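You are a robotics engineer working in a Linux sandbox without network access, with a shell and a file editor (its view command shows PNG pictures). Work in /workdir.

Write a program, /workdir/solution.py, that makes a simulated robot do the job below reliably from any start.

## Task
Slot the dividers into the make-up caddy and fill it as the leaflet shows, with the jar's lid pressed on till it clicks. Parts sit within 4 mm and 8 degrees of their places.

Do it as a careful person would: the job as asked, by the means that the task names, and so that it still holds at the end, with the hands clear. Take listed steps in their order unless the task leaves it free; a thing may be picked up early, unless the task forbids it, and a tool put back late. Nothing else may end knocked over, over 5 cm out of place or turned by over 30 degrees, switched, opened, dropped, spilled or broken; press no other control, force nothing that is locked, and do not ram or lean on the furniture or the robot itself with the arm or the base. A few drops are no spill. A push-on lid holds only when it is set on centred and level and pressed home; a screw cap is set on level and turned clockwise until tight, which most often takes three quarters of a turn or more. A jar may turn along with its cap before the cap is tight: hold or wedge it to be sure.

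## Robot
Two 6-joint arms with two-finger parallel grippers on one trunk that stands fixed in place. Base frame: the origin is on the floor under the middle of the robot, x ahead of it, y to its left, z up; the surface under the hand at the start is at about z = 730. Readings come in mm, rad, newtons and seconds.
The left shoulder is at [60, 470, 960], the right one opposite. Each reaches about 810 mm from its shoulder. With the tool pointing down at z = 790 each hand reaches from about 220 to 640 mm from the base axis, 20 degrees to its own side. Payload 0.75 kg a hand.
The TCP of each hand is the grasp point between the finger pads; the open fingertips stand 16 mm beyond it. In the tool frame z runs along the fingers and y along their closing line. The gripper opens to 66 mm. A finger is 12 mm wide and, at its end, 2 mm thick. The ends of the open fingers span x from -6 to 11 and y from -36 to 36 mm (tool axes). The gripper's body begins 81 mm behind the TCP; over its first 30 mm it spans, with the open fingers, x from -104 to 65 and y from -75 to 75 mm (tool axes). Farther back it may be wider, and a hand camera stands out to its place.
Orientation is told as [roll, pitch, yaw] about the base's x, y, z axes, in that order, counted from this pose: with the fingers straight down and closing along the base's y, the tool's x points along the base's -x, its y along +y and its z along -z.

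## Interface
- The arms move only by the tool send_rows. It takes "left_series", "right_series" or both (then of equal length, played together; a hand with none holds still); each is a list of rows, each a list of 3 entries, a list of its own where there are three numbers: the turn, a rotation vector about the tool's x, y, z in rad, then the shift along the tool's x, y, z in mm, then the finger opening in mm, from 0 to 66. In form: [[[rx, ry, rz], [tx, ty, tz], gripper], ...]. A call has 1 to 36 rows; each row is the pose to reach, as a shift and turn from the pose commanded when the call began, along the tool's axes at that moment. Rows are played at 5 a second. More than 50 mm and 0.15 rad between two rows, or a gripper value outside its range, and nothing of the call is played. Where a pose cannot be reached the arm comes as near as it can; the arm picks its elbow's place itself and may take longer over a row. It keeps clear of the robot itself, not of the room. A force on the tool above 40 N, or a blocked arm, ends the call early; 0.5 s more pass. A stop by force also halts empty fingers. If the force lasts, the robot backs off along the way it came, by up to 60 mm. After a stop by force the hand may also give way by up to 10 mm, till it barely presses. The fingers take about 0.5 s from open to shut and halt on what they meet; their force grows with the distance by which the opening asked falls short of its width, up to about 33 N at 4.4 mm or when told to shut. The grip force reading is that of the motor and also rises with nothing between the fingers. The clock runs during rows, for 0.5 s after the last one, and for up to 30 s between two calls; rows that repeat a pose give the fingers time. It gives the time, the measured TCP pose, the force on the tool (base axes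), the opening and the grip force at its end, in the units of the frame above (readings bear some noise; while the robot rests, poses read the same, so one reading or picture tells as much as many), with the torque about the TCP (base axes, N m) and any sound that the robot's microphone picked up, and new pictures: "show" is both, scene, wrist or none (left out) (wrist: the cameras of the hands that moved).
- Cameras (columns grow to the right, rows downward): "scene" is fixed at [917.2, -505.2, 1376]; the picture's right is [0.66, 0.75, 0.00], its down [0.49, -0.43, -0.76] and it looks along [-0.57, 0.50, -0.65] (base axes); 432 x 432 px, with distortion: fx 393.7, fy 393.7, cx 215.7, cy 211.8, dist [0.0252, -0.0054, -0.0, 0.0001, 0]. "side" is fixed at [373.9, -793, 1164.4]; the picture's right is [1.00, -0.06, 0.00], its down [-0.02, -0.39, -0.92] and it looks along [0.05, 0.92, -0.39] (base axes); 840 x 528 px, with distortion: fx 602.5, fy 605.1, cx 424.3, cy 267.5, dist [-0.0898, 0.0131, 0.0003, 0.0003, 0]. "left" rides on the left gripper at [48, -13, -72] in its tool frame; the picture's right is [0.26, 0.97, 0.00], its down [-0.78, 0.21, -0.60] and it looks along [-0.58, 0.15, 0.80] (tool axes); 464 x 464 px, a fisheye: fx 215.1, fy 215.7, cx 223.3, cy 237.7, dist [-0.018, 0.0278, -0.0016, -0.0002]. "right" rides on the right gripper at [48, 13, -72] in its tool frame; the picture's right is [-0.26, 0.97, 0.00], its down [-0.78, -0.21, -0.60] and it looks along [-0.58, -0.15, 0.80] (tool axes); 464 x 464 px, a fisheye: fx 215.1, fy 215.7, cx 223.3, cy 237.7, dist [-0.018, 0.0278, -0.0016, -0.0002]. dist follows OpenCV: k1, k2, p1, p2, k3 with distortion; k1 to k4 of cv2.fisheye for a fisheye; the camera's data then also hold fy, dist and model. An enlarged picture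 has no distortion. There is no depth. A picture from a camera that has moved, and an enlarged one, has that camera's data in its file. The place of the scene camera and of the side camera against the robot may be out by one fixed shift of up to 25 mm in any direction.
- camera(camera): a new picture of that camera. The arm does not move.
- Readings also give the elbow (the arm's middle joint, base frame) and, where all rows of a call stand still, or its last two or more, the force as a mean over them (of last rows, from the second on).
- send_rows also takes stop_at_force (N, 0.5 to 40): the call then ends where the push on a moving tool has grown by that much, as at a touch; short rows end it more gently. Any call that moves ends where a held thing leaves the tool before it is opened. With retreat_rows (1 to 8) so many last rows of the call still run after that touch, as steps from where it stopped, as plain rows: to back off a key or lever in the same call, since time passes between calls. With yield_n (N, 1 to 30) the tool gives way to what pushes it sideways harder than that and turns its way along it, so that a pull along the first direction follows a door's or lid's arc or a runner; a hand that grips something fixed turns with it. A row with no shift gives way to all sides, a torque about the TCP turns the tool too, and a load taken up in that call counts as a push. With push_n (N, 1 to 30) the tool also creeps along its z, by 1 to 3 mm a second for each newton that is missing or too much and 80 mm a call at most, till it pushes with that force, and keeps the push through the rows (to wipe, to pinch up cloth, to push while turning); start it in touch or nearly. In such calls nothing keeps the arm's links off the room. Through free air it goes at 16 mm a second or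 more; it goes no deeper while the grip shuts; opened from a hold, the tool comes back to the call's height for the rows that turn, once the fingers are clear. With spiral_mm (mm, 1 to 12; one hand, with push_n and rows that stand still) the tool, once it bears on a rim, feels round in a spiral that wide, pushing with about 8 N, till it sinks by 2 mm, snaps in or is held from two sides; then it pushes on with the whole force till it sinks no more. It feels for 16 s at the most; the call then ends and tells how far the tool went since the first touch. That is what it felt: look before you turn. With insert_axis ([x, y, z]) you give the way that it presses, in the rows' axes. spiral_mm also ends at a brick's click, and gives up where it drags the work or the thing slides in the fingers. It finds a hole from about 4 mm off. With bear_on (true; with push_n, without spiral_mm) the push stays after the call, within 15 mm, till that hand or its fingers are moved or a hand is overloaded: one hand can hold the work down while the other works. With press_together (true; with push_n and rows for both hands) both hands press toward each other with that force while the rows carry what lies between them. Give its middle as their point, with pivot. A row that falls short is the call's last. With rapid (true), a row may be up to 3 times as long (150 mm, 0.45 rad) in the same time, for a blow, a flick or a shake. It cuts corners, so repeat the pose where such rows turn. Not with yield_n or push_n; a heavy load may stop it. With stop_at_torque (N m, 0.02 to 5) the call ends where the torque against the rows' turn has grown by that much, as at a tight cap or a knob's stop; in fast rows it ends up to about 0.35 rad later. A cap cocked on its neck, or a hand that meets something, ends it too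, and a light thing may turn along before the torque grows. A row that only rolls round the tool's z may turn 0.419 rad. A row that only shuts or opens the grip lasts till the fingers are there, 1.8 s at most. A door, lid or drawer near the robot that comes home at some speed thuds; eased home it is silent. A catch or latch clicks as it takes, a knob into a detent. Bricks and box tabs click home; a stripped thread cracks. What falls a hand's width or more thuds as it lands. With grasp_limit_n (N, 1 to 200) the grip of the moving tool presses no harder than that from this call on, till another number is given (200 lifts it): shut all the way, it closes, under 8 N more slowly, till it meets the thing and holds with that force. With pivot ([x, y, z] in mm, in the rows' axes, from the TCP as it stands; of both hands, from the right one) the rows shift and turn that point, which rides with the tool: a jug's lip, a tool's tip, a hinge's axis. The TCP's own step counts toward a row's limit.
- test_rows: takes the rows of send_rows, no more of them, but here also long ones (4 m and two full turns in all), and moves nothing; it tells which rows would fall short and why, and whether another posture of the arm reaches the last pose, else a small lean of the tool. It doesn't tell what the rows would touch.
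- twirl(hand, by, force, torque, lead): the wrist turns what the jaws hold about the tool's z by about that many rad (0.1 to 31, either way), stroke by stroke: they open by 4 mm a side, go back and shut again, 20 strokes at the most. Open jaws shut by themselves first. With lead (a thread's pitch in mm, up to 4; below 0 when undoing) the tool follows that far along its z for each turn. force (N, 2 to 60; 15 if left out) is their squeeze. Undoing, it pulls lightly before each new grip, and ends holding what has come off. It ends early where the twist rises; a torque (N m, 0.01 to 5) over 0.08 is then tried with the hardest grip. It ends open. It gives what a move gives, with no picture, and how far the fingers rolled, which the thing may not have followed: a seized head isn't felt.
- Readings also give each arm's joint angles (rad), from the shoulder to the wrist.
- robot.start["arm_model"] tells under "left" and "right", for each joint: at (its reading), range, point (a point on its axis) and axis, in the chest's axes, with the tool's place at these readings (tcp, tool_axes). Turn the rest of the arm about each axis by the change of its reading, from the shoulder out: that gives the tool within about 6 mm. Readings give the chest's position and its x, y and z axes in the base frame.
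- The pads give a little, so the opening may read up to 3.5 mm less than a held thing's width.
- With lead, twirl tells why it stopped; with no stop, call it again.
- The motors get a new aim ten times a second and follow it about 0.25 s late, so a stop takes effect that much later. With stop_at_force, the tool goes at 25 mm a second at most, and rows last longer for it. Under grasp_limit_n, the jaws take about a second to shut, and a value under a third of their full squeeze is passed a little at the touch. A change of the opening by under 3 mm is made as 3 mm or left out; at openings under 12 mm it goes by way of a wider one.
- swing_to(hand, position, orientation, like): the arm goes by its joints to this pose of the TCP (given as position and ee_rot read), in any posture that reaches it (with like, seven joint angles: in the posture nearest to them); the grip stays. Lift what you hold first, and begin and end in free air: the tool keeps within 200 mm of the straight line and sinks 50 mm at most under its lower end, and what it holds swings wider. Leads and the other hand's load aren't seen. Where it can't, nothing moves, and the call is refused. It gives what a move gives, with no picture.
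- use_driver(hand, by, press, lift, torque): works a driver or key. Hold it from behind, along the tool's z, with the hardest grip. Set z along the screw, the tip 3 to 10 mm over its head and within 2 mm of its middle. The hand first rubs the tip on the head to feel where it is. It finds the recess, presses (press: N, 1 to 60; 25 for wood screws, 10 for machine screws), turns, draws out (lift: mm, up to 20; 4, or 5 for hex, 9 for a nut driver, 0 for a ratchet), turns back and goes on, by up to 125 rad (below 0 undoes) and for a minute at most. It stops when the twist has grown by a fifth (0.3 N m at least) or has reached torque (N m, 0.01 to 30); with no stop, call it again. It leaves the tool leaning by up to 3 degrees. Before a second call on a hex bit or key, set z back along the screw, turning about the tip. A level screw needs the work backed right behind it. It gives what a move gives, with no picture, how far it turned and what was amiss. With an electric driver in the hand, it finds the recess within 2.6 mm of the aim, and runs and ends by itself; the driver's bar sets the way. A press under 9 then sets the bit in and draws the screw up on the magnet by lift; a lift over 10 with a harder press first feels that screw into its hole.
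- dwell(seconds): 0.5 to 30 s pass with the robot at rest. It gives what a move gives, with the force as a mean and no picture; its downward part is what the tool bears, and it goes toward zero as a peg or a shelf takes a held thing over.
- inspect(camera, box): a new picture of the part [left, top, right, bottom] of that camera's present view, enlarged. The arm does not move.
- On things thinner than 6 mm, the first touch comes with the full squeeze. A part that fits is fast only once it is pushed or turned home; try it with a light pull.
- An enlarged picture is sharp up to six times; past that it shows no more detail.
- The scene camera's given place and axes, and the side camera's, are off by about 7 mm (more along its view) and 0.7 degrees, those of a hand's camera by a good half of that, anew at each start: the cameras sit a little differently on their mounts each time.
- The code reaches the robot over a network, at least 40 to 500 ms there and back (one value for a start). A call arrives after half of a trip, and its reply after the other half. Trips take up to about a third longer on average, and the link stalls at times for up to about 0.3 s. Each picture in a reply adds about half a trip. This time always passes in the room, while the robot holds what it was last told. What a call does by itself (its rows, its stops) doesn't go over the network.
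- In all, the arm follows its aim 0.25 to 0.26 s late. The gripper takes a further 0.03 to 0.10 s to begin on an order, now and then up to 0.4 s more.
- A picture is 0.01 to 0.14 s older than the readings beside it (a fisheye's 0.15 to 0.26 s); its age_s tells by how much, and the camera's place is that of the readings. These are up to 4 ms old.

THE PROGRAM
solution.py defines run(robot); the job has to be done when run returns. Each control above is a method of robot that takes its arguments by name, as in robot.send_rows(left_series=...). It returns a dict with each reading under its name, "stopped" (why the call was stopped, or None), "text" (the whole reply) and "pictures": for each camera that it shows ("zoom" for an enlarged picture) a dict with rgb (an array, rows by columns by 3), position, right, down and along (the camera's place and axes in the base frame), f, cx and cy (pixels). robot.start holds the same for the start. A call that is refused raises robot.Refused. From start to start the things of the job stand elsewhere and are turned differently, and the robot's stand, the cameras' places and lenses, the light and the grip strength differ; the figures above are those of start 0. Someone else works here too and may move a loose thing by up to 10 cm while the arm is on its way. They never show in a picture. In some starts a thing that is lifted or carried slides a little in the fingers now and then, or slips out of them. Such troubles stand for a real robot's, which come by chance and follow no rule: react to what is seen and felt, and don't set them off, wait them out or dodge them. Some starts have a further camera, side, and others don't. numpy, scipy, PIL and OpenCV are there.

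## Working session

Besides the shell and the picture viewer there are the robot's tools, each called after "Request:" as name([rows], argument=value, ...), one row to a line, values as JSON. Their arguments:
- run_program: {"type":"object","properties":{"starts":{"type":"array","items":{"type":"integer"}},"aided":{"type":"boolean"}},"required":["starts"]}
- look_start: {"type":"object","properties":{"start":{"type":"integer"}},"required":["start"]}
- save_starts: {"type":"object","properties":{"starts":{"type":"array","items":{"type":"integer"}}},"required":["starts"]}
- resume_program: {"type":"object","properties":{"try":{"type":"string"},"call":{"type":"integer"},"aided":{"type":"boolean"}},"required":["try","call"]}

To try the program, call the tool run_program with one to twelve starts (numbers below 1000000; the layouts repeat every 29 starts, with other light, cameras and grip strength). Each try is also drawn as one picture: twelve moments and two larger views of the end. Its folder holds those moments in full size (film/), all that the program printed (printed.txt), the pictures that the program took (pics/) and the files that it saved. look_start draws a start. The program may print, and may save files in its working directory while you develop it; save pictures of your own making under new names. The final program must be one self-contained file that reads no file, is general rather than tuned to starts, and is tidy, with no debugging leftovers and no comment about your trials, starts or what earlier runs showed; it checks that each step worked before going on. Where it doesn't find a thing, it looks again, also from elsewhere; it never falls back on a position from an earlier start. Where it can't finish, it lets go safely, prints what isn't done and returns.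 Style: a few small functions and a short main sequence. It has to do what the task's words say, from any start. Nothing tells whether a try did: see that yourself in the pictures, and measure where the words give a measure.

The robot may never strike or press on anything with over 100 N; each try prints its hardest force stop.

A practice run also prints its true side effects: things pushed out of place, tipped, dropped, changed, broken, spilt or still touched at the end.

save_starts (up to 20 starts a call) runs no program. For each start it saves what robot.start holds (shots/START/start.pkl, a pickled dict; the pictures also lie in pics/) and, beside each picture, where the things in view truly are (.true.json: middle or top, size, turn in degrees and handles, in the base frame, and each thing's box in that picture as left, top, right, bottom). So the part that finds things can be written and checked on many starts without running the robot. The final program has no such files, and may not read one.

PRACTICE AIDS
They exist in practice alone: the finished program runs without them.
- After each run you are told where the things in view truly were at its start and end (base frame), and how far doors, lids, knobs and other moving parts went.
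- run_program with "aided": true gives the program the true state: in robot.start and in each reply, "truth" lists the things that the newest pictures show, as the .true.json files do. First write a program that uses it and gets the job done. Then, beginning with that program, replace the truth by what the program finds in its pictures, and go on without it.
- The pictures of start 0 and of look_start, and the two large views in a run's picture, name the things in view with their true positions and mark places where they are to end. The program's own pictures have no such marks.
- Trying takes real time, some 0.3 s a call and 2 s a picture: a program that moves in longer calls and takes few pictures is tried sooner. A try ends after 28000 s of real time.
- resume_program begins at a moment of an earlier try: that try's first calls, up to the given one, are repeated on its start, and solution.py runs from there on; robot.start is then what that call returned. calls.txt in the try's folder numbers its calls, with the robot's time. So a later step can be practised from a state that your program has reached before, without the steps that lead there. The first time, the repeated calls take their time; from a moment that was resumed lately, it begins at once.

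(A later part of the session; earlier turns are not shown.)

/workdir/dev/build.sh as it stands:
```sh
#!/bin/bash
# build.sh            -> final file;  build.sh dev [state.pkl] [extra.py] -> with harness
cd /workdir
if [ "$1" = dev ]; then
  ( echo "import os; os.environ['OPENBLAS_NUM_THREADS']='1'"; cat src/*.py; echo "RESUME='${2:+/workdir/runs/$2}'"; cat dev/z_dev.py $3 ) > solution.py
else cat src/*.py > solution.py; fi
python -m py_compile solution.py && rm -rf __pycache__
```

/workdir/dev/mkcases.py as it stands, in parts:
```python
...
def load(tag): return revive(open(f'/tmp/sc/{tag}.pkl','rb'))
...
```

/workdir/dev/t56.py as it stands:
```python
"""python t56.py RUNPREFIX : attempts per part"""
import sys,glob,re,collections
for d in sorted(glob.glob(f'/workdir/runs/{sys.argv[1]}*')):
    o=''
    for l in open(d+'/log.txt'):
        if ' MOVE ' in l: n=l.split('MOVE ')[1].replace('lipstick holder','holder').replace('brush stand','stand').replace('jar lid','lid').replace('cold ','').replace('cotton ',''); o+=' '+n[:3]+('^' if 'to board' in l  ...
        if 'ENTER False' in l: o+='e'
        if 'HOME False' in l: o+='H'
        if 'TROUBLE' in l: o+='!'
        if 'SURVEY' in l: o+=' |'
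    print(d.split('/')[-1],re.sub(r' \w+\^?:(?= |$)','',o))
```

```bash
cd /workdir/dev; cat mkcases.py; cat t53.py; ls /tmp/sc | grep 108
```

```text
"""python mkcases.py RUN... : caches the views of surveys -> /tmp/sc/RUN_CALL.pkl"""
from t46 import *
import re
os.makedirs('/tmp/sc',exist_ok=True)
class Saver(pickle.Pickler):
    def persistent_id(s,o): return 'ROBOT' if isinstance(o,Tape) else o.__name__ if isinstance(o,type) and getattr(lab,o.__name__,0) is o else None
def save(tag,b,views,tr):
    b.pictures=b.first_shots=None; b.close_ups=[]
    for t in b.scenery+b.fixtures+b.parts: t.__dict__.pop('skin',0); t.__dict__.pop('feelers',0)
    Saver(open(f'/tmp/sc/{tag}.pkl','wb')).dump((b,views,tr))
def load(tag): return revive(open(f'/tmp/sc/{tag}.pkl','rb'))
def tags(p=''): return sorted(os.path.basename(f)[:-4] for f in glob.glob(f'/tmp/sc/*{p}*.pkl'))
if __name__=='__main__':
  for run in sys.argv[1:]:
    b,views=first_views(run); save(f'{run}_0',b,views,truths(run))
    s=int(run.split('start')[1]); Bi=inverse(true_board(truth.things(s%29))); T=Tape(run); R=T.R
    ends=[int(m[1]) for m in re.finditer(r'^\[(\d+) .*SURVEY',open(f'/workdir/runs/{run}/log.txt').read(),re.M)][1:]
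    for e in ends[:4]:
        n=[m for m in states(run) if m<e]
        if not n: continue
        b=state(run,n[-1],T); shots=[]; tr=[]
        for name,k,d in R[n[-1]+1:e+1]:
            if name=='send_rows': [a.read(d) for a in b.arms if a.name+'_series' in k]
            elif name=='camera': a=b.arms[k['camera']=='right']; shots.append((a,d,a.joints,a.width))
        views=[]
        if any(w<60 for *_,w in shots[-8:]): continue
        for a in b.arms: a.load=None
        for a,d,j,w in shots[-8:]:
            for t in d.get('truth',[]):
                c=apply(Bi,np.array(t['centre'],float))
                if not any(n==t['name'] and norm(c-o)<4 for n,o,_ in tr): tr.append((t['name'],c,t.get('tilt',0)))
        b.lost=[t for t in b.parts if t.name!='closed jar' and not any(n==t.name and norm(c-t.centre())<8 for n,c,_ in tr) or tilt(t.pose)>1]
        for a,d,j,w in shots[-8:]:
            a.width=w; a.forget(1); a.forget(1); views.append(b.register(a,unpack(d)['pictures'][a.name],j,(7,3,1.2))[0])
        save(f'{run}_{e}',b,views,tr); print(run,e,[t.name for t in b.lost],[(n,c.round(),tl) for n,c,tl in tr if tl>45],flush=True)
"""python t53.py TAG:name[:seed] : trace of candidates for one thing, all others at their true poses"""
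from mkcases import *
from t47 import crops
rows=[]
for a in sys.argv[1:]:
    tag,name,*seed=a.split(':'); tag=tag.replace('_','_start',1); b,views,tr=load(tag); lab.DICE=np.random.default_rng(int((seed or [0])[0])+1)
    s=int(tag.split('start')[1].split('_')[0])%29; W=world(s)[2]; extra=name[0]=='+'; name=name.strip('+')
    known=b.obstacles(); known+=search(views,b.lost[:1],known); T=[p for p in W if name in p.name][0]
    known+=[p for p in W if p.name in LOOSE and (extra or p is not T)]; t=Thing(T.name,SHAPES[T.name]); ev=[Evidence(v,known) for v in views]; print(a,T.centre(),T.pose[:3,2]*57); best=(0,None)
    for at,w in suspects(ev,t,known)[:int(os.environ.get('N',14))]:
        twin=t.moved(at); c0=twin.centre()
        nearest = sorted(ev, key=lambda one: norm(one.view.pose[:3, 3] - at[:3, 3]) - 500 * one.index(twin.centre())[1])[:4 + int(t.radius / 35)]
        s0=support(ev,t,at,24); improve(nearest,twin,w,known); c1=twin.centre(); a1=twin.pose[:3,2]*57; V=[o.view for o in nearest]
        sh=refine(V,twin,known); m=check(V,twin,twin.pose,known); M=check(views,twin,twin.pose,known)
        if sh>.55: print('  ',c0.round(),w,'%.2f'%s0,'->',c1.round(),a1.round(),'->',twin.centre().round(),(twin.pose[:3,2]*57).round(),'sh %.2f %.2f/%d all %.2f/%d col %.2f'%(sh,*m[:2],*M[:2],support(ev,twin,twin.pose)),plausible(twin,known))
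        if sh>best[0]: best=(sh,twin)
    rows.append(crops(views,best[1],known,half=t.radius*1.3,size=220))
cv2.imwrite('/workdir/view/a.png',np.vstack(rows)[...,::-1])
015_start108_0.pkl
```

```bash
cd /workdir/dev; rm -f ../view/a.png; python t53.py 015_108_0:toner; python - <<'E'
from mkcases import *
b,views,tr=load('015_start108_0')
print([(n,c.round(),t) for n,c,t in tr if 'toner' in n or 'lipstick' in n])
ims=[v.rgb for v in views]
cv2.imwrite('/workdir/view/b.png',np.vstack([np.hstack(ims[:5]),np.hstack(ims[5:10])])[...,::-1])
E
```

```text
015_108_0:toner [160.5 234.3  37. ] [-7.7 51.9 22.3]
[('lipstick holder', array([-166., -144.,   26.]), 0), ('gold lipstick', array([-34., 176.,  25.]), 0), ('gold lipstick', array([-170.,    5.,   35.]), 0), ('gold lipstick', array([  81., -152.,   35.]), 0), ('gold lipstick', array([  44., -138.,   35.]), 0), ('toner bottle', array([161., 234.,  37.]), 67)]
```

View /workdir/view/b.png

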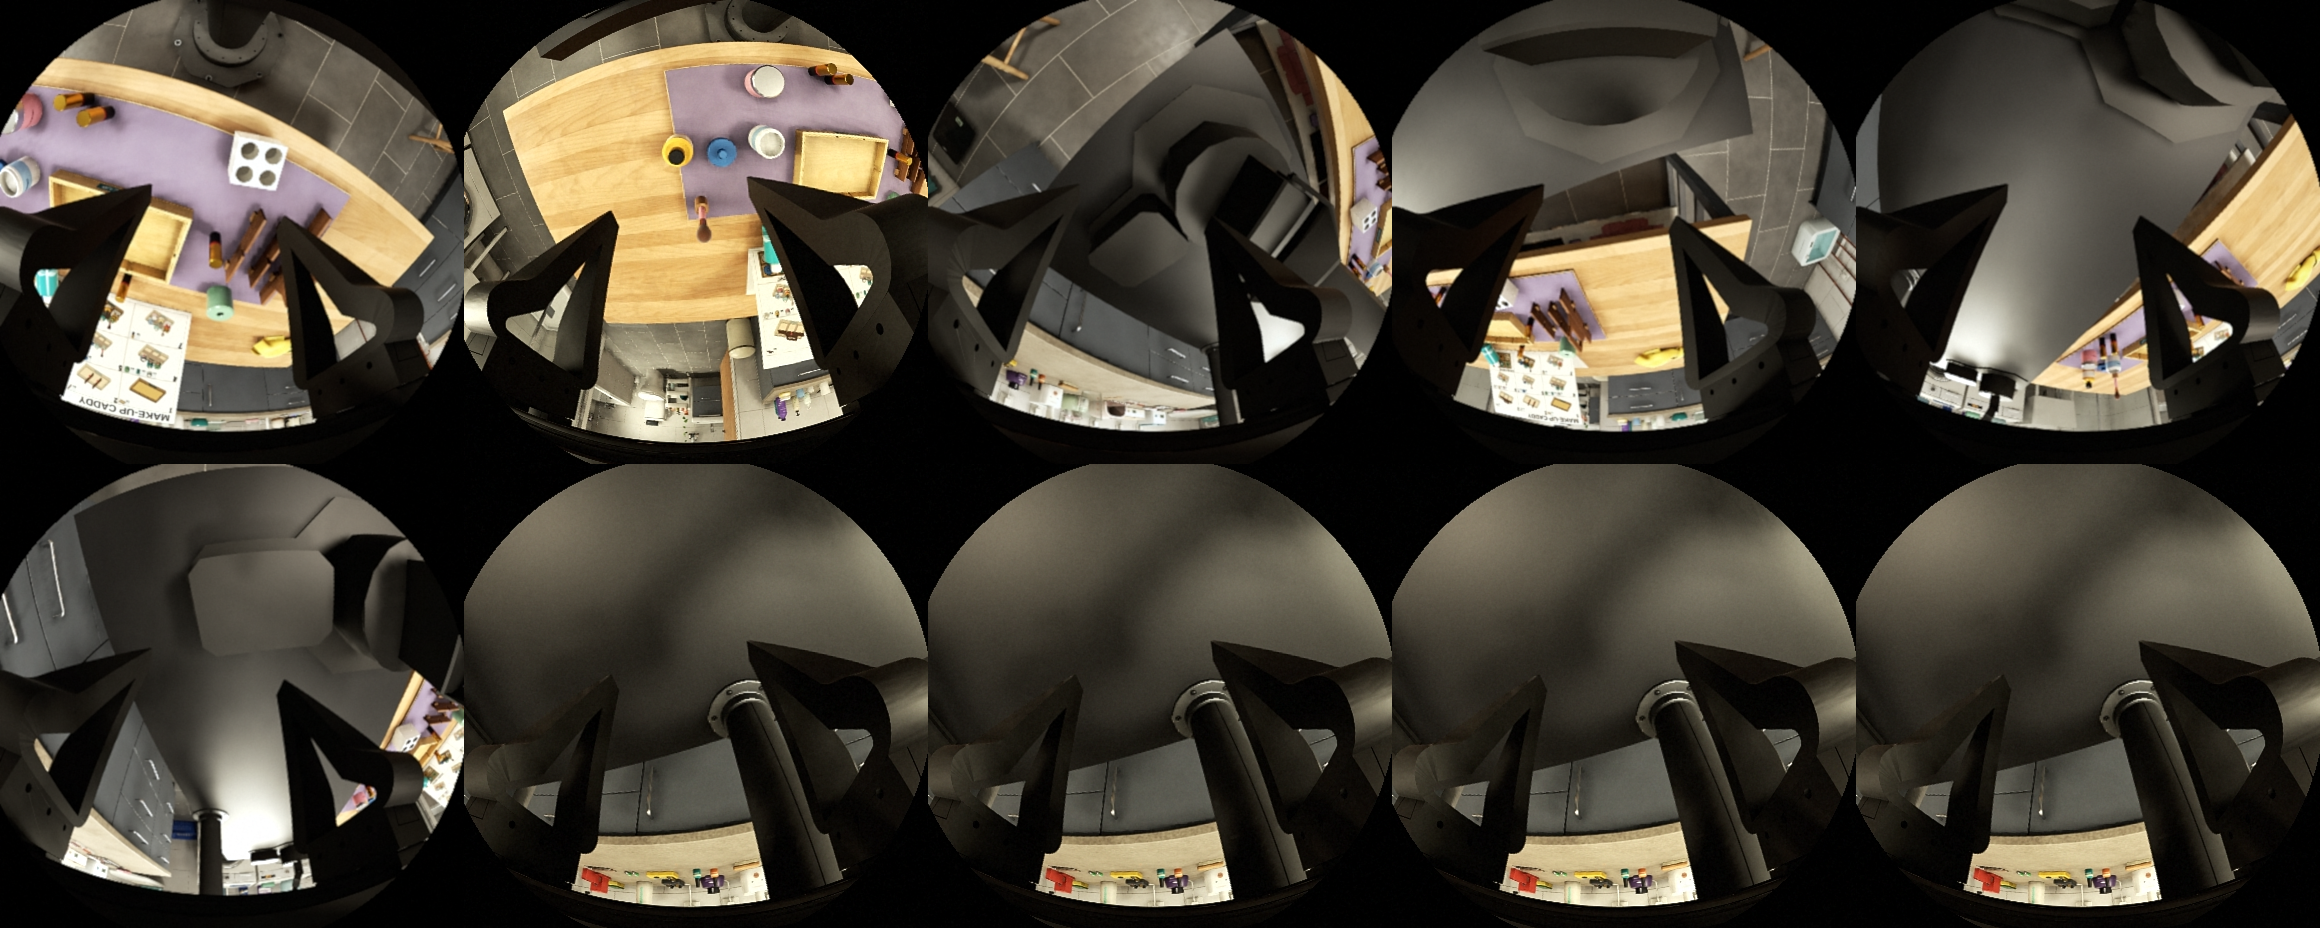

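```bash
cd /workdir; rm /tmp/sc/015_start108_0.pkl; rm -rf /tmp/src_r19; cp -r src /tmp/src_r19; dev/build.sh dev; df -h /workdir | tail -1
```

```text
/dev/vda        252G   18G   64G  22% /
```

Request:
run_program(starts=[152,172,171,160,164,165,150,147,159,154,168,169], aided=true)

```text
start 152: the program ran to its end; ended at 2291 s after 1040 calls; force stops 0; side effects: none; picture: runs/019_start152/film.png
truly, at the start (base frame, mm): short divider middle [537.0, 226.0, 758.0], turned -9.0 degrees; short divider middle [529.0, 177.0, 758.0], turned -9.0 degrees; handle divider middle [545.0, 275.0, 788.0], turned -9.0 degrees; lipstick holder middle [402.0, 192.0, 766.0], turned -35.0 degrees; gold lipstick middle [568.0, 359.0, 740.0], turned 167.0 degrees; gold lipstick middle [488.0, 123.0, 775.0], turned -170.0 degrees; gold lipstick middle [330.0, -131.0, 775.0], turned -173.0 degrees; gold lipstick middle [629.0, -141.0, 775.0], turned -7.0 degrees; brush stand middle [681.0, 131.0, 768.0], turned 12.0 degrees; blusher brush middle [557.0, -378.0, 807.0], turned -99.0 degrees; cotton pad jar middle [509.0, -221.0, 769.0], turned 171.0 degrees; toner bottle middle [687.0, -249.0, 756.0], turned 77.0 degrees; cologne bottle middle [563.0, -308.0, 782.0], turned -99.0 degrees; cold cream jar middle [328.0, -239.0, 769.0], turned -31.0 degrees; jar lid middle [461.0, -312.0, 753.0], turned -99.0 degrees; purple work board middle [495.0, -39.0, 752.0], turned -99.0 degrees
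truly, at the end (base frame, mm): short divider middle [551.0, -7.0, 764.0], turned -9.0 degrees; short divider middle [539.0, -81.0, 764.0], turned 171.0 degrees; handle divider middle [545.0, -44.0, 794.0], turned -99.0 degrees; lipstick holder middle [624.0, 148.0, 769.0], turned 149.0 degrees; gold lipstick middle [445.0, -232.0, 775.0], turned 85.0 degrees; gold lipstick middle [396.0, -23.0, 775.0], turned 158.0 degrees; gold lipstick middle [413.0, 75.0, 775.0], turned -100.0 degrees; gold lipstick middle [433.0, -312.0, 775.0], turned 52.0 degrees; brush stand middle [591.0, 26.0, 774.0], turned -21.0 degrees; blusher brush middle [592.0, 26.0, 827.0], turned -152.0 degrees; cotton pad jar middle [567.0, -124.0, 775.0], turned 129.0 degrees; toner bottle middle [581.0, -51.0, 805.0], turned 19.0 degrees; cologne bottle middle [563.0, -308.0, 782.0], turned -99.0 degrees; cold cream jar middle [328.0, -239.0, 769.0], turned -31.0 degrees; jar lid middle [567.0, -124.0, 812.0], turned -26.0 degrees
Setback: the cotton pad jar is not where it was
Setback: the lipstick holder cannot be made out
Setback: stopped in row 18 (left hand): the held thing left the tool; the commanded pose is now the measured one
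Setback: the lipstick holder or its place is not to be seen
Setback: the lipstick holder or its place is not to be seen
Setback: the lipstick holder or its place is not to be seen
Setback: the lipstick holder or its place is not to be seen
Setback: no hand can get at the lipstick holder
Setback: no hand can get at the lipstick holder
Setback: no hand can get at the lipstick holder
Setback: no hand can get at the lipstick holder
Setback: no hand can get at the lipstick holder
Not done: lipstick holder, cold cream jar, cologne bottle, gold lipstick, gold lipstick, gold lipstick, gold lipstick
calls 1040 t 2291 cpu 430

start 172: the program ran to its end; ended at 1242 s after 627 calls; force stops 0; side effects: none; picture: runs/019_start172/film.png
truly, at the start (base frame, mm): short divider middle [359.0, 313.0, 758.0], turned 2.0 degrees; short divider middle [360.0, 263.0, 758.0], turned 2.0 degrees; handle divider middle [358.0, 363.0, 788.0], turned 2.0 degrees; lipstick holder middle [236.0, 272.0, 766.0], turned -150.0 degrees; gold lipstick middle [430.0, 448.0, 740.0], turned 2.0 degrees; gold lipstick middle [305.0, 183.0, 775.0], turned 45.0 degrees; gold lipstick middle [237.0, -100.0, 775.0], turned -164.0 degrees; gold lipstick middle [319.0, -114.0, 775.0], turned 133.0 degrees; brush stand middle [481.0, 243.0, 768.0], turned -79.0 degrees; blusher brush middle [490.0, -277.0, 807.0], turned -88.0 degrees; cotton pad jar middle [395.0, -151.0, 769.0], turned -102.0 degrees; toner bottle middle [501.0, -121.0, 799.0], turned 149.0 degrees; cologne bottle middle [434.0, -356.0, 772.0], turned -50.0 degrees; cold cream jar middle [304.0, -170.0, 769.0], turned 179.0 degrees; jar lid middle [384.0, -230.0, 753.0], turned -88.0 degrees; caddy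 tray middle [411.0, 46.0, 756.0], turned -88.0 degrees
truly, at the end (base frame, mm): short divider middle [410.0, 83.0, 764.0], turned 2.0 degrees; short divider middle [412.0, 7.0, 764.0], turned 2.0 degrees; handle divider middle [411.0, 45.0, 794.0], turned -88.0 degrees; lipstick holder middle [374.0, 120.0, 772.0], turned 1.0 degrees; gold lipstick middle [360.0, 134.0, 807.0], turned -155.0 degrees; gold lipstick middle [388.0, 134.0, 807.0], turned -23.0 degrees; gold lipstick middle [389.0, 106.0, 807.0], turned -91.0 degrees; gold lipstick middle [360.0, 106.0, 807.0], turned -156.0 degrees; brush stand middle [445.0, 122.0, 774.0], turned -175.0 degrees; blusher brush middle [445.0, 121.0, 827.0], turned -104.0 degrees; cotton pad jar middle [449.0, -29.0, 775.0], turned -87.0 degrees; toner bottle middle [447.0, 46.0, 805.0], turned 129.0 degrees; cologne bottle middle [376.0, 45.0, 788.0], turned -104.0 degrees; cold cream jar middle [379.0, -32.0, 775.0], turned 119.0 degrees; jar lid middle [449.0, -29.0, 812.0], turned -164.0 degrees
The caddy is complete.
calls 627 t 1242 cpu 179

start 171: the program ran to its end; ended at 1314 s after 693 calls; force stops 0; side effects: none; picture: runs/019_start171/film.png
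truly, at the start (base frame, mm): short divider middle [473.0, 258.0, 758.0], turned -15.0 degrees; short divider middle [460.0, 210.0, 758.0], turned -15.0 degrees; handle divider middle [485.0, 307.0, 788.0], turned -15.0 degrees; lipstick holder middle [342.0, 276.0, 766.0], turned 26.0 degrees; gold lipstick middle [481.0, 150.0, 775.0], turned 171.0 degrees; gold lipstick middle [302.0, 216.0, 775.0], turned 96.0 degrees; gold lipstick middle [574.0, -156.0, 740.0], turned 75.0 degrees; gold lipstick middle [233.0, -113.0, 775.0], turned 30.0 degrees; brush stand middle [607.0, 202.0, 768.0], turned 117.0 degrees; blusher brush middle [435.0, -345.0, 807.0], turned -105.0 degrees; cotton pad jar middle [370.0, -178.0, 769.0], turned -105.0 degrees; toner bottle middle [470.0, -193.0, 799.0], turned -105.0 degrees; cologne bottle middle [448.0, -276.0, 782.0], turned -105.0 degrees; cold cream jar middle [289.0, -163.0, 769.0], turned 156.0 degrees; jar lid middle [346.0, -270.0, 753.0], turned -105.0 degrees; caddy tray middle [449.0, -13.0, 756.0], turned -105.0 degrees
truly, at the end (base frame, mm): short divider middle [459.0, 22.0, 764.0], turned -15.0 degrees; short divider middle [439.0, -51.0, 764.0], turned -15.0 degrees; handle divider middle [449.0, -15.0, 794.0], turned -105.0 degrees; lipstick holder middle [434.0, 68.0, 772.0], turned -15.0 degrees; gold lipstick middle [444.0, 51.0, 807.0], turned 156.0 degrees; gold lipstick middle [452.0, 79.0, 807.0], turned -14.0 degrees; gold lipstick middle [416.0, 59.0, 807.0], turned -119.0 degrees; gold lipstick middle [423.0, 87.0, 807.0], turned 63.0 degrees; brush stand middle [505.0, 49.0, 774.0], turned 61.0 degrees; blusher brush middle [504.0, 48.0, 827.0], turned -127.0 degrees; cotton pad jar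 middle [466.0, -98.0, 775.0], turned -126.0 degrees; toner bottle middle [485.0, -23.0, 805.0], turned -147.0 degrees; cologne bottle middle [416.0, -5.0, 788.0], turned -176.0 degrees; cold cream jar middle [395.0, -79.0, 775.0], turned 91.0 degrees; jar lid middle [466.0, -98.0, 812.0], turned -6.0 degrees
Setback: stopped in row 9 (left hand): the held thing left the tool; the commanded pose is now the measured one
The caddy is complete.
calls 693 t 1314 cpu 214

start 160: the program ran to its end; ended at 1169 s after 568 calls; force stops 0; side effects: none; picture: runs/019_start160/film.png
truly, at the start (base frame, mm): short divider middle [358.0, 338.0, 758.0], turned 4.0 degrees; short divider middle [362.0, 289.0, 758.0], turned 4.0 degrees; handle divider middle [355.0, 388.0, 788.0], turned 4.0 degrees; lipstick holder middle [253.0, 215.0, 766.0], turned 15.0 degrees; gold lipstick middle [324.0, 248.0, 775.0], turned -21.0 degrees; gold lipstick middle [259.0, 120.0, 775.0], turned 62.0 degrees; gold lipstick middle [283.0, -56.0, 775.0], turned 125.0 degrees; gold lipstick middle [549.0, 78.0, 765.0], turned 128.0 degrees; brush stand middle [530.0, 314.0, 766.0], turned -84.0 degrees; blusher brush middle [514.0, -245.0, 807.0], turned -86.0 degrees; cotton pad jar middle [390.0, -122.0, 769.0], turned -54.0 degrees; toner bottle middle [499.0, -91.0, 799.0], turned -86.0 degrees; cologne bottle middle [303.0, -241.0, 782.0], turned 84.0 degrees; cold cream jar middle [261.0, -126.0, 769.0], turned -142.0 degrees; jar lid middle [406.0, -203.0, 753.0], turned -86.0 degrees; caddy tray middle [422.0, 74.0, 756.0], turned -86.0 degrees
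truly, at the end (base frame, mm): short divider middle [420.0, 111.0, 764.0], turned 4.0 degrees; short divider middle [425.0, 35.0, 764.0], turned -176.0 degrees; handle divider middle [422.0, 74.0, 794.0], turned -86.0 degrees; lipstick holder middle [382.0, 145.0, 772.0], turned 5.0 degrees; gold lipstick middle [367.0, 159.0, 807.0], turned 50.0 degrees; gold lipstick middle [369.0, 130.0, 807.0], turned 138.0 degrees; gold lipstick middle [394.0, 162.0, 807.0], turned 129.0 degrees; gold lipstick middle [398.0, 133.0, 807.0], turned -154.0 degrees; brush stand middle [451.0, 153.0, 774.0], turned 168.0 degrees; blusher brush middle [451.0, 152.0, 827.0], turned -145.0 degrees; cotton pad jar middle [464.0, 0.0, 775.0], turned -96.0 degrees; toner bottle middle [459.0, 78.0, 805.0], turned -127.0 degrees; cologne bottle middle [388.0, 71.0, 788.0], turned -4.0 degrees; cold cream jar middle [393.0, -6.0, 775.0], turned 147.0 degrees; jar lid middle [464.0, 0.0, 812.0], turned 26.0 degrees
The caddy is complete.
calls 568 t 1169 cpu 165

start 164: the program ran to its end; ended at 1484 s after 676 calls; force stops 0; side effects: none; picture: runs/019_start164/film.png
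truly, at the start (base frame, mm): short divider middle [580.0, 211.0, 758.0], turned -33.0 degrees; short divider middle [553.0, 169.0, 758.0], turned -33.0 degrees; handle divider middle [607.0, 254.0, 788.0], turned -33.0 degrees; lipstick holder middle [469.0, 264.0, 766.0], turned -130.0 degrees; gold lipstick middle [692.0, 135.0, 775.0], turned 35.0 degrees; gold lipstick middle [558.0, 108.0, 775.0], turned 107.0 degrees; gold lipstick middle [542.0, -136.0, 775.0], turned -63.0 degrees; gold lipstick middle [275.0, -157.0, 775.0], turned -62.0 degrees; brush stand middle [686.0, 52.0, 764.0], turned 61.0 degrees; blusher brush middle [358.0, -350.0, 807.0], turned -123.0 degrees; cotton pad jar middle [402.0, -186.0, 769.0], turned 51.0 degrees; toner bottle middle [539.0, -317.0, 756.0], turned -119.0 degrees; cologne bottle middle [236.0, -342.0, 777.0], turned 88.0 degrees; cold cream jar middle [225.0, -99.0, 769.0], turned -97.0 degrees; jar lid middle [296.0, -252.0, 753.0], turned -123.0 degrees; purple work board middle [436.0, -14.0, 752.0], turned -123.0 degrees
truly, at the end (base frame, mm): short divider middle [498.0, -18.0, 764.0], turned -31.0 degrees; short divider middle [458.0, -83.0, 764.0], turned -31.0 degrees; handle divider middle [478.0, -50.0, 794.0], turned -121.0 degrees; lipstick holder middle [487.0, 33.0, 772.0], turned -121.0 degrees; gold lipstick middle [507.0, 37.0, 807.0], turned -40.0 degrees; gold lipstick middle [493.0, 13.0, 807.0], turned 72.0 degrees; gold lipstick middle [468.0, 29.0, 807.0], turned -138.0 degrees; gold lipstick middle [483.0, 53.0, 807.0], turned -49.0 degrees; brush stand middle [548.0, -4.0, 774.0], turned -117.0 degrees; blusher brush middle [548.0, -4.0, 827.0], turned -170.0 degrees; cotton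 pad jar middle [469.0, -134.0, 775.0], turned 73.0 degrees; toner bottle middle [509.0, -68.0, 805.0], turned -43.0 degrees; cologne bottle middle [448.0, -31.0, 788.0], turned -118.0 degrees; cold cream jar middle [409.0, -96.0, 775.0], turned 120.0 degrees; jar lid middle [469.0, -134.0, 812.0], turned -45.0 degrees
The caddy is complete.
calls 676 t 1484 cpu 176

start 165: the program ran to its end; ended at 1106 s after 598 calls; force stops 0; side effects: none; picture: runs/019_start165/film.png
truly, at the start (base frame, mm): short divider middle [362.0, 315.0, 758.0], turned 3.0 degrees; short divider middle [365.0, 265.0, 758.0], turned 3.0 degrees; handle divider middle [360.0, 365.0, 788.0], turned 3.0 degrees; lipstick holder middle [351.0, 216.0, 766.0], turned 5.0 degrees; gold lipstick middle [473.0, 323.0, 775.0], turned 116.0 degrees; gold lipstick middle [525.0, 81.0, 775.0], turned 42.0 degrees; gold lipstick middle [472.0, -153.0, 775.0], turned 5.0 degrees; gold lipstick middle [257.0, -10.0, 775.0], turned 68.0 degrees; brush stand middle [519.0, 223.0, 768.0], turned -84.0 degrees; blusher brush middle [508.0, -271.0, 807.0], turned -87.0 degrees; cotton pad jar middle [404.0, -121.0, 769.0], turned -28.0 degrees; toner bottle middle [601.0, -34.0, 757.0], turned -81.0 degrees; cologne bottle middle [293.0, -238.0, 782.0], turned 159.0 degrees; cold cream jar middle [279.0, -74.0, 769.0], turned -81.0 degrees; jar lid middle [400.0, -227.0, 753.0], turned -87.0 degrees; caddy tray middle [421.0, 50.0, 756.0], turned -87.0 degrees
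truly, at the end (base frame, mm): short divider middle [419.0, 88.0, 764.0], turned 3.0 degrees; short divider middle [423.0, 12.0, 764.0], turned -177.0 degrees; handle divider middle [421.0, 50.0, 794.0], turned -87.0 degrees; lipstick holder middle [382.0, 124.0, 772.0], turned 92.0 degrees; gold lipstick middle [369.0, 109.0, 807.0], turned 138.0 degrees; gold lipstick middle [396.0, 139.0, 807.0], turned 48.0 degrees; gold lipstick middle [398.0, 110.0, 807.0], turned 68.0 degrees; gold lipstick middle [368.0, 138.0, 807.0], turned 133.0 degrees; brush stand middle [453.0, 128.0, 774.0], turned -162.0 degrees; blusher brush middle [452.0, 128.0, 827.0], turned -13.0 degrees; cotton pad jar middle [460.0, -25.0, 775.0], turned 56.0 degrees; toner bottle middle [457.0, 51.0, 805.0], turned -135.0 degrees; cologne bottle middle [385.0, 50.0, 788.0], turned 68.0 degrees; cold cream jar middle [389.0, -28.0, 775.0], turned -143.0 degrees; jar lid middle [460.0, -25.0, 812.0], turned -10.0 degrees
The caddy is complete.
calls 598 t 1106 cpu 172

start 150: the program ran to its end; ended at 1344 s after 686 calls; force stops 0; side effects: none; picture: runs/019_start150/film.png
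truly, at the start (base frame, mm): short divider middle [425.0, 223.0, 758.0], turned -6.0 degrees; short divider middle [421.0, 173.0, 758.0], turned -6.0 degrees; handle divider middle [430.0, 272.0, 788.0], turned -6.0 degrees; lipstick holder middle [294.0, 115.0, 766.0], turned 52.0 degrees; gold lipstick middle [467.0, 101.0, 775.0], turned 85.0 degrees; gold lipstick middle [573.0, -43.0, 765.0], turned 154.0 degrees; gold lipstick middle [580.0, -201.0, 740.0], turned -95.0 degrees; gold lipstick middle [230.0, -175.0, 775.0], turned 54.0 degrees; brush stand middle [549.0, 176.0, 768.0], turned 135.0 degrees; blusher brush middle [482.0, -379.0, 807.0], turned -96.0 degrees; cotton pad jar middle [281.0, -115.0, 769.0], turned -69.0 degrees; toner bottle middle [528.0, -277.0, 799.0], turned 142.0 degrees; cologne bottle middle [296.0, -302.0, 782.0], turned 131.0 degrees; cold cream jar middle [302.0, -199.0, 769.0], turned 88.0 degrees; jar lid middle [382.0, -319.0, 753.0], turned -96.0 degrees; caddy tray middle [444.0, -48.0, 756.0], turned -96.0 degrees
truly, at the end (base frame, mm): short divider middle [451.0, -10.0, 764.0], turned -6.0 degrees; short divider middle [444.0, -84.0, 764.0], turned -6.0 degrees; handle divider middle [447.0, -47.0, 794.0], turned -96.0 degrees; lipstick holder middle [421.0, 32.0, 772.0], turned 84.0 degrees; gold lipstick middle [434.0, 17.0, 807.0], turned 125.0 degrees; gold lipstick middle [408.0, 47.0, 807.0], turned 176.0 degrees; gold lipstick middle [405.0, 20.0, 807.0], turned -89.0 degrees; gold lipstick middle [437.0, 45.0, 807.0], turned 62.0 degrees; brush stand middle [490.0, 25.0, 774.0], turned 82.0 degrees; blusher brush middle [490.0, 25.0, 827.0], turned 23.0 degrees; cotton pad jar middle [476.0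, -125.0, 775.0], turned -49.0 degrees; toner bottle middle [485.0, -51.0, 805.0], turned -174.0 degrees; cologne bottle middle [413.0, -41.0, 788.0], turned -173.0 degrees; cold cream jar middle [403.0, -119.0, 775.0], turned 119.0 degrees; jar lid middle [476.0, -125.0, 812.0], turned -172.0 degrees
Setback: stopped in row 6 (left hand): the held thing left the tool; the commanded pose is now the measured one
The caddy is complete.
calls 686 t 1344 cpu 224

start 147: the program ran to its end; ended at 1134 s after 638 calls; force stops 0; side effects: none; picture: runs/019_start147/film.png
truly, at the start (base frame, mm): short divider middle [408.0, 347.0, 758.0], turned 8.0 degrees; short divider middle [416.0, 297.0, 758.0], turned 8.0 degrees; handle divider middle [401.0, 396.0, 788.0], turned 8.0 degrees; lipstick holder middle [300.0, 214.0, 766.0], turned -70.0 degrees; gold lipstick middle [368.0, 255.0, 775.0], turned 86.0 degrees; gold lipstick middle [295.0, 349.0, 775.0], turned -122.0 degrees; gold lipstick middle [306.0, -12.0, 775.0], turned 148.0 degrees; gold lipstick middle [396.0, -52.0, 775.0], turned 131.0 degrees; brush stand middle [609.0, 205.0, 764.0], turned -87.0 degrees; blusher brush middle [609.0, -223.0, 807.0], turned -82.0 degrees; cotton pad jar middle [508.0, -91.0, 769.0], turned 26.0 degrees; toner bottle middle [624.0, -122.0, 799.0], turned -179.0 degrees; cologne bottle middle [614.0, -284.0, 772.0], turned -3.0 degrees; cold cream jar middle [379.0, -150.0, 769.0], turned -109.0 degrees; jar lid middle [497.0, -189.0, 753.0], turned -82.0 degrees; purple work board middle [447.0, 82.0, 752.0], turned -82.0 degrees
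truly, at the end (base frame, mm): short divider middle [490.0, 118.0, 764.0], turned 10.0 degrees; short divider middle [503.0, 44.0, 764.0], turned -170.0 degrees; handle divider middle [496.0, 82.0, 794.0], turned -80.0 degrees; lipstick holder middle [449.0, 149.0, 772.0], turned 11.0 degrees; gold lipstick middle [433.0, 161.0, 807.0], turned 2.0 degrees; gold lipstick middle [466.0, 138.0, 807.0], turned 161.0 degrees; gold lipstick middle [438.0, 132.0, 807.0], turned -148.0 degrees; gold lipstick middle [461.0, 167.0, 807.0], turned 124.0 degrees; brush stand middle [520.0, 163.0, 774.0], turned 168.0 degrees; blusher brush middle [520.0, 163.0, 827.0], turned 33.0 degrees; cotton pad jar middle [544.0, 13.0, 775.0], turned 15.0 degrees; toner bottle middle [533.0, 89.0, 805.0], turned -128.0 degrees; cologne bottle middle [462.0, 75.0, 788.0], turned 59.0 degrees; cold cream jar middle [475.0, 1.0, 775.0], turned -35.0 degrees; jar lid middle [544.0, 13.0, 812.0], turned -129.0 degrees
The caddy is complete.
calls 638 t 1134 cpu 159

start 159: the program ran to its end; ended at 1265 s after 620 calls; force stops 0; side effects: none; picture: runs/019_start159/film.png
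truly, at the start (base frame, mm): short divider middle [436.0, 338.0, 758.0], turned -2.0 degrees; short divider middle [434.0, 288.0, 758.0], turned -2.0 degrees; handle divider middle [437.0, 388.0, 788.0], turned -2.0 degrees; lipstick holder middle [304.0, 249.0, 766.0], turned 58.0 degrees; gold lipstick middle [579.0, 101.0, 775.0], turned -46.0 degrees; gold lipstick middle [286.0, 181.0, 775.0], turned 85.0 degrees; gold lipstick middle [277.0, -17.0, 775.0], turned -48.0 degrees; gold lipstick middle [308.0, 62.0, 775.0], turned -45.0 degrees; brush stand middle [575.0, 252.0, 768.0], turned 116.0 degrees; blusher brush middle [533.0, -258.0, 807.0], turned -92.0 degrees; cotton pad jar middle [433.0, -110.0, 769.0], turned -92.0 degrees; toner bottle middle [554.0, -159.0, 799.0], turned -150.0 degrees; cologne bottle middle [452.0, -318.0, 776.0], turned 53.0 degrees; cold cream jar middle [345.0, -162.0, 769.0], turned 78.0 degrees; jar lid middle [430.0, -205.0, 753.0], turned -92.0 degrees; purple work board middle [428.0, 70.0, 752.0], turned -92.0 degrees
truly, at the end (base frame, mm): short divider middle [477.0, 103.0, 764.0], turned -1.0 degrees; short divider middle [475.0, 27.0, 764.0], turned -1.0 degrees; handle divider middle [476.0, 65.0, 794.0], turned -91.0 degrees; lipstick holder middle [442.0, 141.0, 772.0], turned 178.0 degrees; gold lipstick middle [455.0, 126.0, 807.0], turned 53.0 degrees; gold lipstick middle [428.0, 127.0, 807.0], turned 143.0 degrees; gold lipstick middle [456.0, 156.0, 807.0], turned -43.0 degrees; gold lipstick middle [429.0, 155.0, 807.0], turned 19.0 degrees; brush stand middle [515.0, 142.0, 774.0], turned 68.0 degrees; blusher brush middle [515.0, 141.0, 827.0], turned 44.0 degrees; cotton pad jar middle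 [509.0, -12.0, 775.0], turned -29.0 degrees; toner bottle middle [512.0, 66.0, 805.0], turned -104.0 degrees; cologne bottle middle [440.0, 67.0, 788.0], turned 155.0 degrees; cold cream jar middle [437.0, -9.0, 775.0], turned 4.0 degrees; jar lid middle [509.0, -12.0, 812.0], turned 4.0 degrees
The caddy is complete.
calls 620 t 1265 cpu 164

start 154: the program ran to its end; ended at 1438 s after 647 calls; force stops 0; side effects: none; picture: runs/019_start154/film.png
truly, at the start (base frame, mm): short divider middle [619.0, 294.0, 758.0], turned -32.0 degrees; short divider middle [592.0, 252.0, 758.0], turned -32.0 degrees; handle divider middle [646.0, 337.0, 788.0], turned -32.0 degrees; lipstick holder middle [430.0, 219.0, 766.0], turned -101.0 degrees; gold lipstick middle [646.0, 13.0, 765.0], turned 38.0 degrees; gold lipstick middle [549.0, 227.0, 775.0], turned -148.0 degrees; gold lipstick middle [341.0, 135.0, 775.0], turned -104.0 degrees; gold lipstick middle [335.0, -9.0, 775.0], turned 72.0 degrees; brush stand middle [524.0, 356.0, 768.0], turned 61.0 degrees; blusher brush middle [399.0, -268.0, 807.0], turned -122.0 degrees; cotton pad jar middle [388.0, -89.0, 769.0], turned -122.0 degrees; toner bottle middle [478.0, -134.0, 799.0], turned -122.0 degrees; cologne bottle middle [383.0, -358.0, 772.0], turned -113.0 degrees; cold cream jar middle [273.0, -72.0, 769.0], turned -33.0 degrees; jar lid middle [337.0, -170.0, 753.0], turned -122.0 degrees; purple work board middle [476.0, 68.0, 752.0], turned -122.0 degrees
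truly, at the end (base frame, mm): short divider middle [538.0, 72.0, 764.0], turned -33.0 degrees; short divider middle [498.0, 8.0, 764.0], turned -33.0 degrees; handle divider middle [518.0, 40.0, 794.0], turned -122.0 degrees; lipstick holder middle [531.0, 123.0, 772.0], turned -122.0 degrees; gold lipstick middle [535.0, 103.0, 807.0], turned 42.0 degrees; gold lipstick middle [550.0, 127.0, 807.0], turned 131.0 degrees; gold lipstick middle [510.0, 119.0, 807.0], turned -141.0 degrees; gold lipstick middle [526.0, 142.0, 807.0], turned 19.0 degrees; brush stand middle [589.0, 87.0, 774.0], turned -64.0 degrees; blusher brush middle [589.0, 86.0, 827.0], turned 42.0 degrees; cotton pad jar middle [507.0, -43.0, 775.0], turned -130.0 degrees; toner bottle middle [549.0, 22.0, 805.0], turned -70.0 degrees; cologne bottle middle [489.0, 59.0, 788.0], turned -27.0 degrees; cold cream jar middle [447.0, -5.0, 775.0], turned -142.0 degrees; jar lid middle [507.0, -43.0, 812.0], turned -67.0 degrees
The caddy is complete.
calls 647 t 1438 cpu 195

start 168: the program ran to its end; ended at 1226 s after 620 calls; force stops 0; side effects: none; picture: runs/019_start168/film.png
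truly, at the start (base frame, mm): short divider middle [365.0, 315.0, 758.0], turned 4.0 degrees; short divider middle [368.0, 265.0, 758.0], turned 4.0 degrees; handle divider middle [361.0, 364.0, 788.0], turned 4.0 degrees; lipstick holder middle [238.0, 266.0, 766.0], turned -122.0 degrees; gold lipstick middle [249.0, 135.0, 775.0], turned 87.0 degrees; gold lipstick middle [383.0, 224.0, 775.0], turned 135.0 degrees; gold lipstick middle [254.0, -190.0, 775.0], turned 103.0 degrees; gold lipstick middle [270.0, 35.0, 775.0], turned -109.0 degrees; brush stand middle [555.0, 194.0, 763.0], turned 62.0 degrees; blusher brush middle [519.0, -269.0, 807.0], turned -86.0 degrees; cotton pad jar middle [382.0, -139.0, 769.0], turned -105.0 degrees; toner bottle middle [553.0, -145.0, 799.0], turned 5.0 degrees; cologne bottle middle [556.0, -329.0, 772.0], turned 165.0 degrees; cold cream jar middle [293.0, -121.0, 769.0], turned -35.0 degrees; jar lid middle [411.0, -227.0, 753.0], turned -86.0 degrees; purple work board middle [383.0, 47.0, 752.0], turned -86.0 degrees
truly, at the end (base frame, mm): short divider middle [427.0, 84.0, 764.0], turned 4.0 degrees; short divider middle [432.0, 9.0, 764.0], turned 4.0 degrees; handle divider middle [429.0, 47.0, 794.0], turned -86.0 degrees; lipstick holder middle [389.0, 119.0, 772.0], turned 95.0 degrees; gold lipstick middle [405.0, 106.0, 807.0], turned 150.0 degrees; gold lipstick middle [402.0, 135.0, 807.0], turned 54.0 degrees; gold lipstick middle [372.0, 133.0, 807.0], turned 154.0 degrees; gold lipstick middle [375.0, 104.0, 807.0], turned -38.0 degrees; brush stand middle [461.0, 126.0, 774.0], turned -39.0 degrees; blusher brush middle [461.0, 125.0, 827.0], turned -11.0 degrees; cotton pad jar middle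 [470.0, -27.0, 775.0], turned -127.0 degrees; toner bottle middle [466.0, 51.0, 805.0], turned 42.0 degrees; cologne bottle middle [394.0, 45.0, 788.0], turned -133.0 degrees; cold cream jar middle [400.0, -32.0, 775.0], turned -87.0 degrees; jar lid middle [470.0, -27.0, 812.0], turned -6.0 degrees
Setback: the cotton pad jar is not where it was
The caddy is complete.
calls 620 t 1226 cpu 196

start 169: the program ran to its end; ended at 1331 s after 609 calls; force stops 0; side effects: none; picture: runs/019_start169/film.png
truly, at the start (base frame, mm): short divider middle [390.0, 232.0, 758.0], turned 2.0 degrees; short divider middle [392.0, 182.0, 758.0], turned 2.0 degrees; handle divider middle [389.0, 282.0, 788.0], turned 2.0 degrees; lipstick holder middle [576.0, 26.0, 762.0], turned 18.0 degrees; gold lipstick middle [246.0, 175.0, 775.0], turned -50.0 degrees; gold lipstick middle [267.0, 37.0, 775.0], turned 161.0 degrees; gold lipstick middle [361.0, -181.0, 775.0], turned -1.0 degrees; gold lipstick middle [274.0, -170.0, 775.0], turned -60.0 degrees; brush stand middle [563.0, 142.0, 765.0], turned 73.0 degrees; blusher brush middle [523.0, -357.0, 807.0], turned -88.0 degrees; cotton pad jar middle [393.0, -237.0, 769.0], turned 77.0 degrees; toner bottle middle [513.0, -203.0, 799.0], turned -88.0 degrees; cologne bottle middle [422.0, -415.0, 777.0], turned 123.0 degrees; cold cream jar middle [309.0, -239.0, 769.0], turned -88.0 degrees; jar lid middle [417.0, -311.0, 753.0], turned -88.0 degrees; caddy tray middle [443.0, -35.0, 756.0], turned -88.0 degrees
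truly, at the end (base frame, mm): short divider middle [444.0, -3.0, 764.0], turned 2.0 degrees; short divider middle [447.0, -78.0, 764.0], turned 2.0 degrees; handle divider middle [445.0, -41.0, 794.0], turned -88.0 degrees; lipstick holder middle [409.0, 32.0, 772.0], turned 91.0 degrees; gold lipstick middle [423.0, 48.0, 807.0], turned 6.0 degrees; gold lipstick middle [395.0, 19.0, 807.0], turned -93.0 degrees; gold lipstick middle [394.0, 47.0, 807.0], turned 1.0 degrees; gold lipstick middle [424.0, 19.0, 807.0], turned -174.0 degrees; brush stand middle [478.0, 37.0, 774.0], turned 28.0 degrees; blusher brush middle [477.0, 38.0, 827.0], turned -140.0 degrees; cotton pad jar middle [484.0, -115.0, 775.0], turned -131.0 degrees; toner bottle middle [481.0, -39.0, 805.0], turned -127.0 degrees; cologne bottle middle [410.0, -41.0, 788.0], turned -153.0 degrees; cold cream jar middle [412.0, -117.0, 775.0], turned -137.0 degrees; jar lid middle [484.0, -115.0, 812.0], turned 2.0 degrees
The caddy is complete.
calls 609 t 1330 cpu 184
```

```bash
cd /workdir/dev; for s in 172 171 160 164 165 150 147 159 154 168 169; do python ev.py 019_start$s 2>&1 | tail -1 | cut -c1-260; done; python t56.py 019 | cut -c1-330
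```

```text
    
     389:brush stand 4mm (during blusher )
    
     115:caddy tray 4mm (during short di) 608:lipstick holder 4mm (during gold lip)
    
     78:caddy tray 4mm (during short di)
     91:caddy tray 4mm (during short di) 96:caddy tray 4mm (during short di)
     264:cotton pad jar 4mm (during jar lid) 464:lipstick holder 6mm (during gold lip) 473:lipstick holder 4mm (during gold lip)
     98:caddy tray 4mm (during short di)
    
     101:caddy tray 4mm (during short di)
019_start147  | sho:e han:e |
019_start150  | sho:e sta:! | |
019_start152  | sho:ee pad:! | hol:! | hol:! | hol:! | hol:! | hol:! | hol:! | hol:! | hol:! | hol:! | hol:! | hol:! |
019_start154  | |
019_start159  | han:e |
019_start160  | |
019_start164  | sho:eeeee |
019_start165  | |
019_start168  | pad:! | |
019_start169  | sho:e |
019_start171  | han:eeee sta:! | |
019_start172  | sho:e |
```

```bash
cd /workdir/dev; grep -n -E "MOVE|TROUBLE|SURVEY|PLAN" ../runs/019_start152/log.txt | cut -c1-220 | head -50
```

```text
32:[19 40s c25] SURVEY lost [] short[-218    0    0] short[-268    0    0] handl[-318    0    0] blush[325 115   0] toner[173 165  17]t90 stand[-196  157    0] lid[275  10   0] holde[-213 -128    0] pad[178  43   0] crea
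33:[19 40s c41] PLAN short short handl toner pad stand lid blush holde cream colog gold gold gold gold  short:7.8 short:6.4 handl:7.1 toner:8.7 pad:3.8 stand:5.5 lid:2.0 blush:4.6 holde:7.9 cream:2.0 colog:1.8 gold:2.1 g
34:[19 40s c41] MOVE short divider to tray
132:[93 208s c51] MOVE short divider to tray
180:[129 272s c55] MOVE handle divider to tray
249:[181 365s c62] MOVE toner bottle to tray
310:[226 457s c70] MOVE cotton pad jar to tray
315:[229 472s c71] TROUBLE the cotton pad jar is not where it was
341:[252 519s c77] SURVEY lost [] short[36 50  6] short[-40  50   6] handl[-2 50  6] blush[326 116   0] toner[-2 87  6] stand[-197  156    0] lid[275  10   0] holde[-214 -128    0] pad[175 -46   0] cream[ 225 -132    0] 
342:[252 519s c90] PLAN pad stand lid blush holde cream colog gold gold gold gold  pad:4.0 stand:5.5 lid:2.1 blush:4.4 holde:7.9 cream:2.0 colog:1.8 gold:2.1 gold:7.4 gold:2.5 gold:4.9
343:[252 519s c90] MOVE cotton pad jar to tray
384:[281 583s c96] MOVE brush stand to tray
436:[319 644s c105] MOVE jar lid to cotton pad jar
478:[351 702s c109] MOVE blusher brush to brush stand
521:[382 761s c115] MOVE lipstick holder to tray
538:[396 800s c119] TROUBLE the lipstick holder cannot be made out
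562:[419 851s c122] SURVEY lost [] short[36 50  6] short[-40  50   6] handl[-2 50  6] blush[-78  85  20] toner[-2 87  6] stand[-78  85   6] holde[-213 -127    0] close[73 85  6] cream[ 225 -133    0] colog[255 110   0] g
563:[419 851s c122] MOVE lipstick holder to tray
566:[421 859s c122] TROUBLE stopped in row 18 (left hand): the held thing left the tool; the commanded pose is now the measured one
638:[480 1002s c160] SURVEY lost ['lipstick holder'] short[36 50  6] short[-40  50   6] handl[-2 50  6] blush[-79  84  20] toner[-2 87  6] stand[-79  84   6] holde[-307  -91  246]t65 close[73 84  6] cream[ 224 -133    0]
639:[480 1002s c161] PLAN holde cream colog gold gold gold gold  cream:2.0 colog:1.8
640:[480 1002s c161] MOVE lipstick holder to tray
641:[480 1002s c161] TROUBLE the lipstick holder or its place is not to be seen
712:[538 1155s c201] SURVEY lost ['lipstick holder'] short[36 50  6] short[-40  50   6] handl[-2 50  6] blush[-78  84  20] toner[-2 87  6] stand[-78  84   6] holde[-307  -91  246]t65 close[73 84  6] cream[ 225 -132    0]
713:[538 1155s c203] PLAN holde cream colog gold gold gold gold  cream:2.0 colog:1.8
714:[538 1155s c203] MOVE lipstick holder to tray
715:[538 1155s c203] TROUBLE the lipstick holder or its place is not to be seen
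786:[596 1309s c240] SURVEY lost ['lipstick holder'] short[36 50  6] short[-40  51   6] handl[-2 50  6] blush[-79  85  20] toner[-2 87  6] stand[-79  85   6] holde[-307  -91  246]t65 close[73 85  6] cream[ 224 -133    0]
787:[596 1309s c242] PLAN holde cream colog gold gold gold gold  cream:2.0 colog:1.8
788:[596 1309s c242] MOVE lipstick holder to tray
789:[596 1309s c242] TROUBLE the lipstick holder or its place is not to be seen
860:[654 1459s c279] SURVEY lost ['lipstick holder'] short[36 50  6] short[-40  50   6] handl[-2 50  6] blush[-78  85  20] toner[-2 87  6] stand[-78  85   6] holde[-307  -91  246]t65 close[73 84  6] cream[ 224 -133    0]
861:[654 1459s c280] PLAN holde cream colog gold gold gold gold  cream:2.0 colog:1.9
862:[654 1459s c280] MOVE lipstick holder to tray
863:[654 1459s c280] TROUBLE the lipstick holder or its place is not to be seen
888:[676 1514s c292] SURVEY lost [] short[36 50  6] short[-40  50   6] handl[-2 50  6] blush[-79  84  20] toner[-2 87  6] stand[-79  84   6] holde[-181   89   29]t89 close[73 85  6] cream[ 225 -133    0] colog[255 110   
889:[676 1514s c305] PLAN gold^ gold^ holde cream colog gold gold gold gold  holde:inf holde^:inf holde:8.6 gold^:1.5 holde:inf gold^:3.7 holde:inf holde^:inf holde:14.7 cream:2.0 colog:1.8 gold:2.1 gold:7.7 gold:2.5 gol
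890:[676 1514s c305] MOVE gold lipstick to board
929:[704 1579s c310] MOVE gold lipstick to board
967:[732 1638s c315] MOVE lipstick holder to tray
969:[732 1638s c316] TROUBLE no hand can get at the lipstick holder
993:[755 1688s c319] SURVEY lost [] short[36 50  6] short[-40  50   6] handl[-2 50  6] blush[-79  84  20] toner[-2 87  6] stand[-79  84   6] holde[-181   89   29]t89 close[73 84  6] cream[ 224 -134    0] colog[255 110   
994:[755 1688s c333] PLAN gold^ gold^ holde cream colog gold gold gold gold  holde:inf holde^:inf holde:15.0 gold^:2.1 holde:inf gold^:1.5 holde:inf holde^:inf holde:9.3 cream:2.0 colog:1.8 gold:2.0 gold:7.4 gold:2.5 gol
995:[755 1688s c333] MOVE gold lipstick to board
1028:[778 1746s c338] MOVE gold lipstick to board
1062:[802 1786s c343] MOVE lipstick holder to tray
1064:[802 1786s c343] TROUBLE no hand can get at the lipstick holder
1088:[825 1836s c347] SURVEY lost [] short[36 50  6] short[-40  51   6] handl[-2 51  6] blush[-79  84  20] toner[-2 88  6] stand[-79  84   6] holde[-181   89   29]t89 close[73 85  6] cream[ 224 -133    0] colog[255 110  
1089:[825 1836s c359] PLAN gold^ gold^ holde cream colog gold gold gold gold  holde:inf holde^:inf holde:12.2 gold^:1.6 holde:inf gold^:3.0 holde:inf holde^:inf holde:16.6 cream:2.0 colog:1.8 gold:2.1 gold:2.5 gold:2.6 g
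1090:[825 1836s c359] MOVE gold lipstick to board
```

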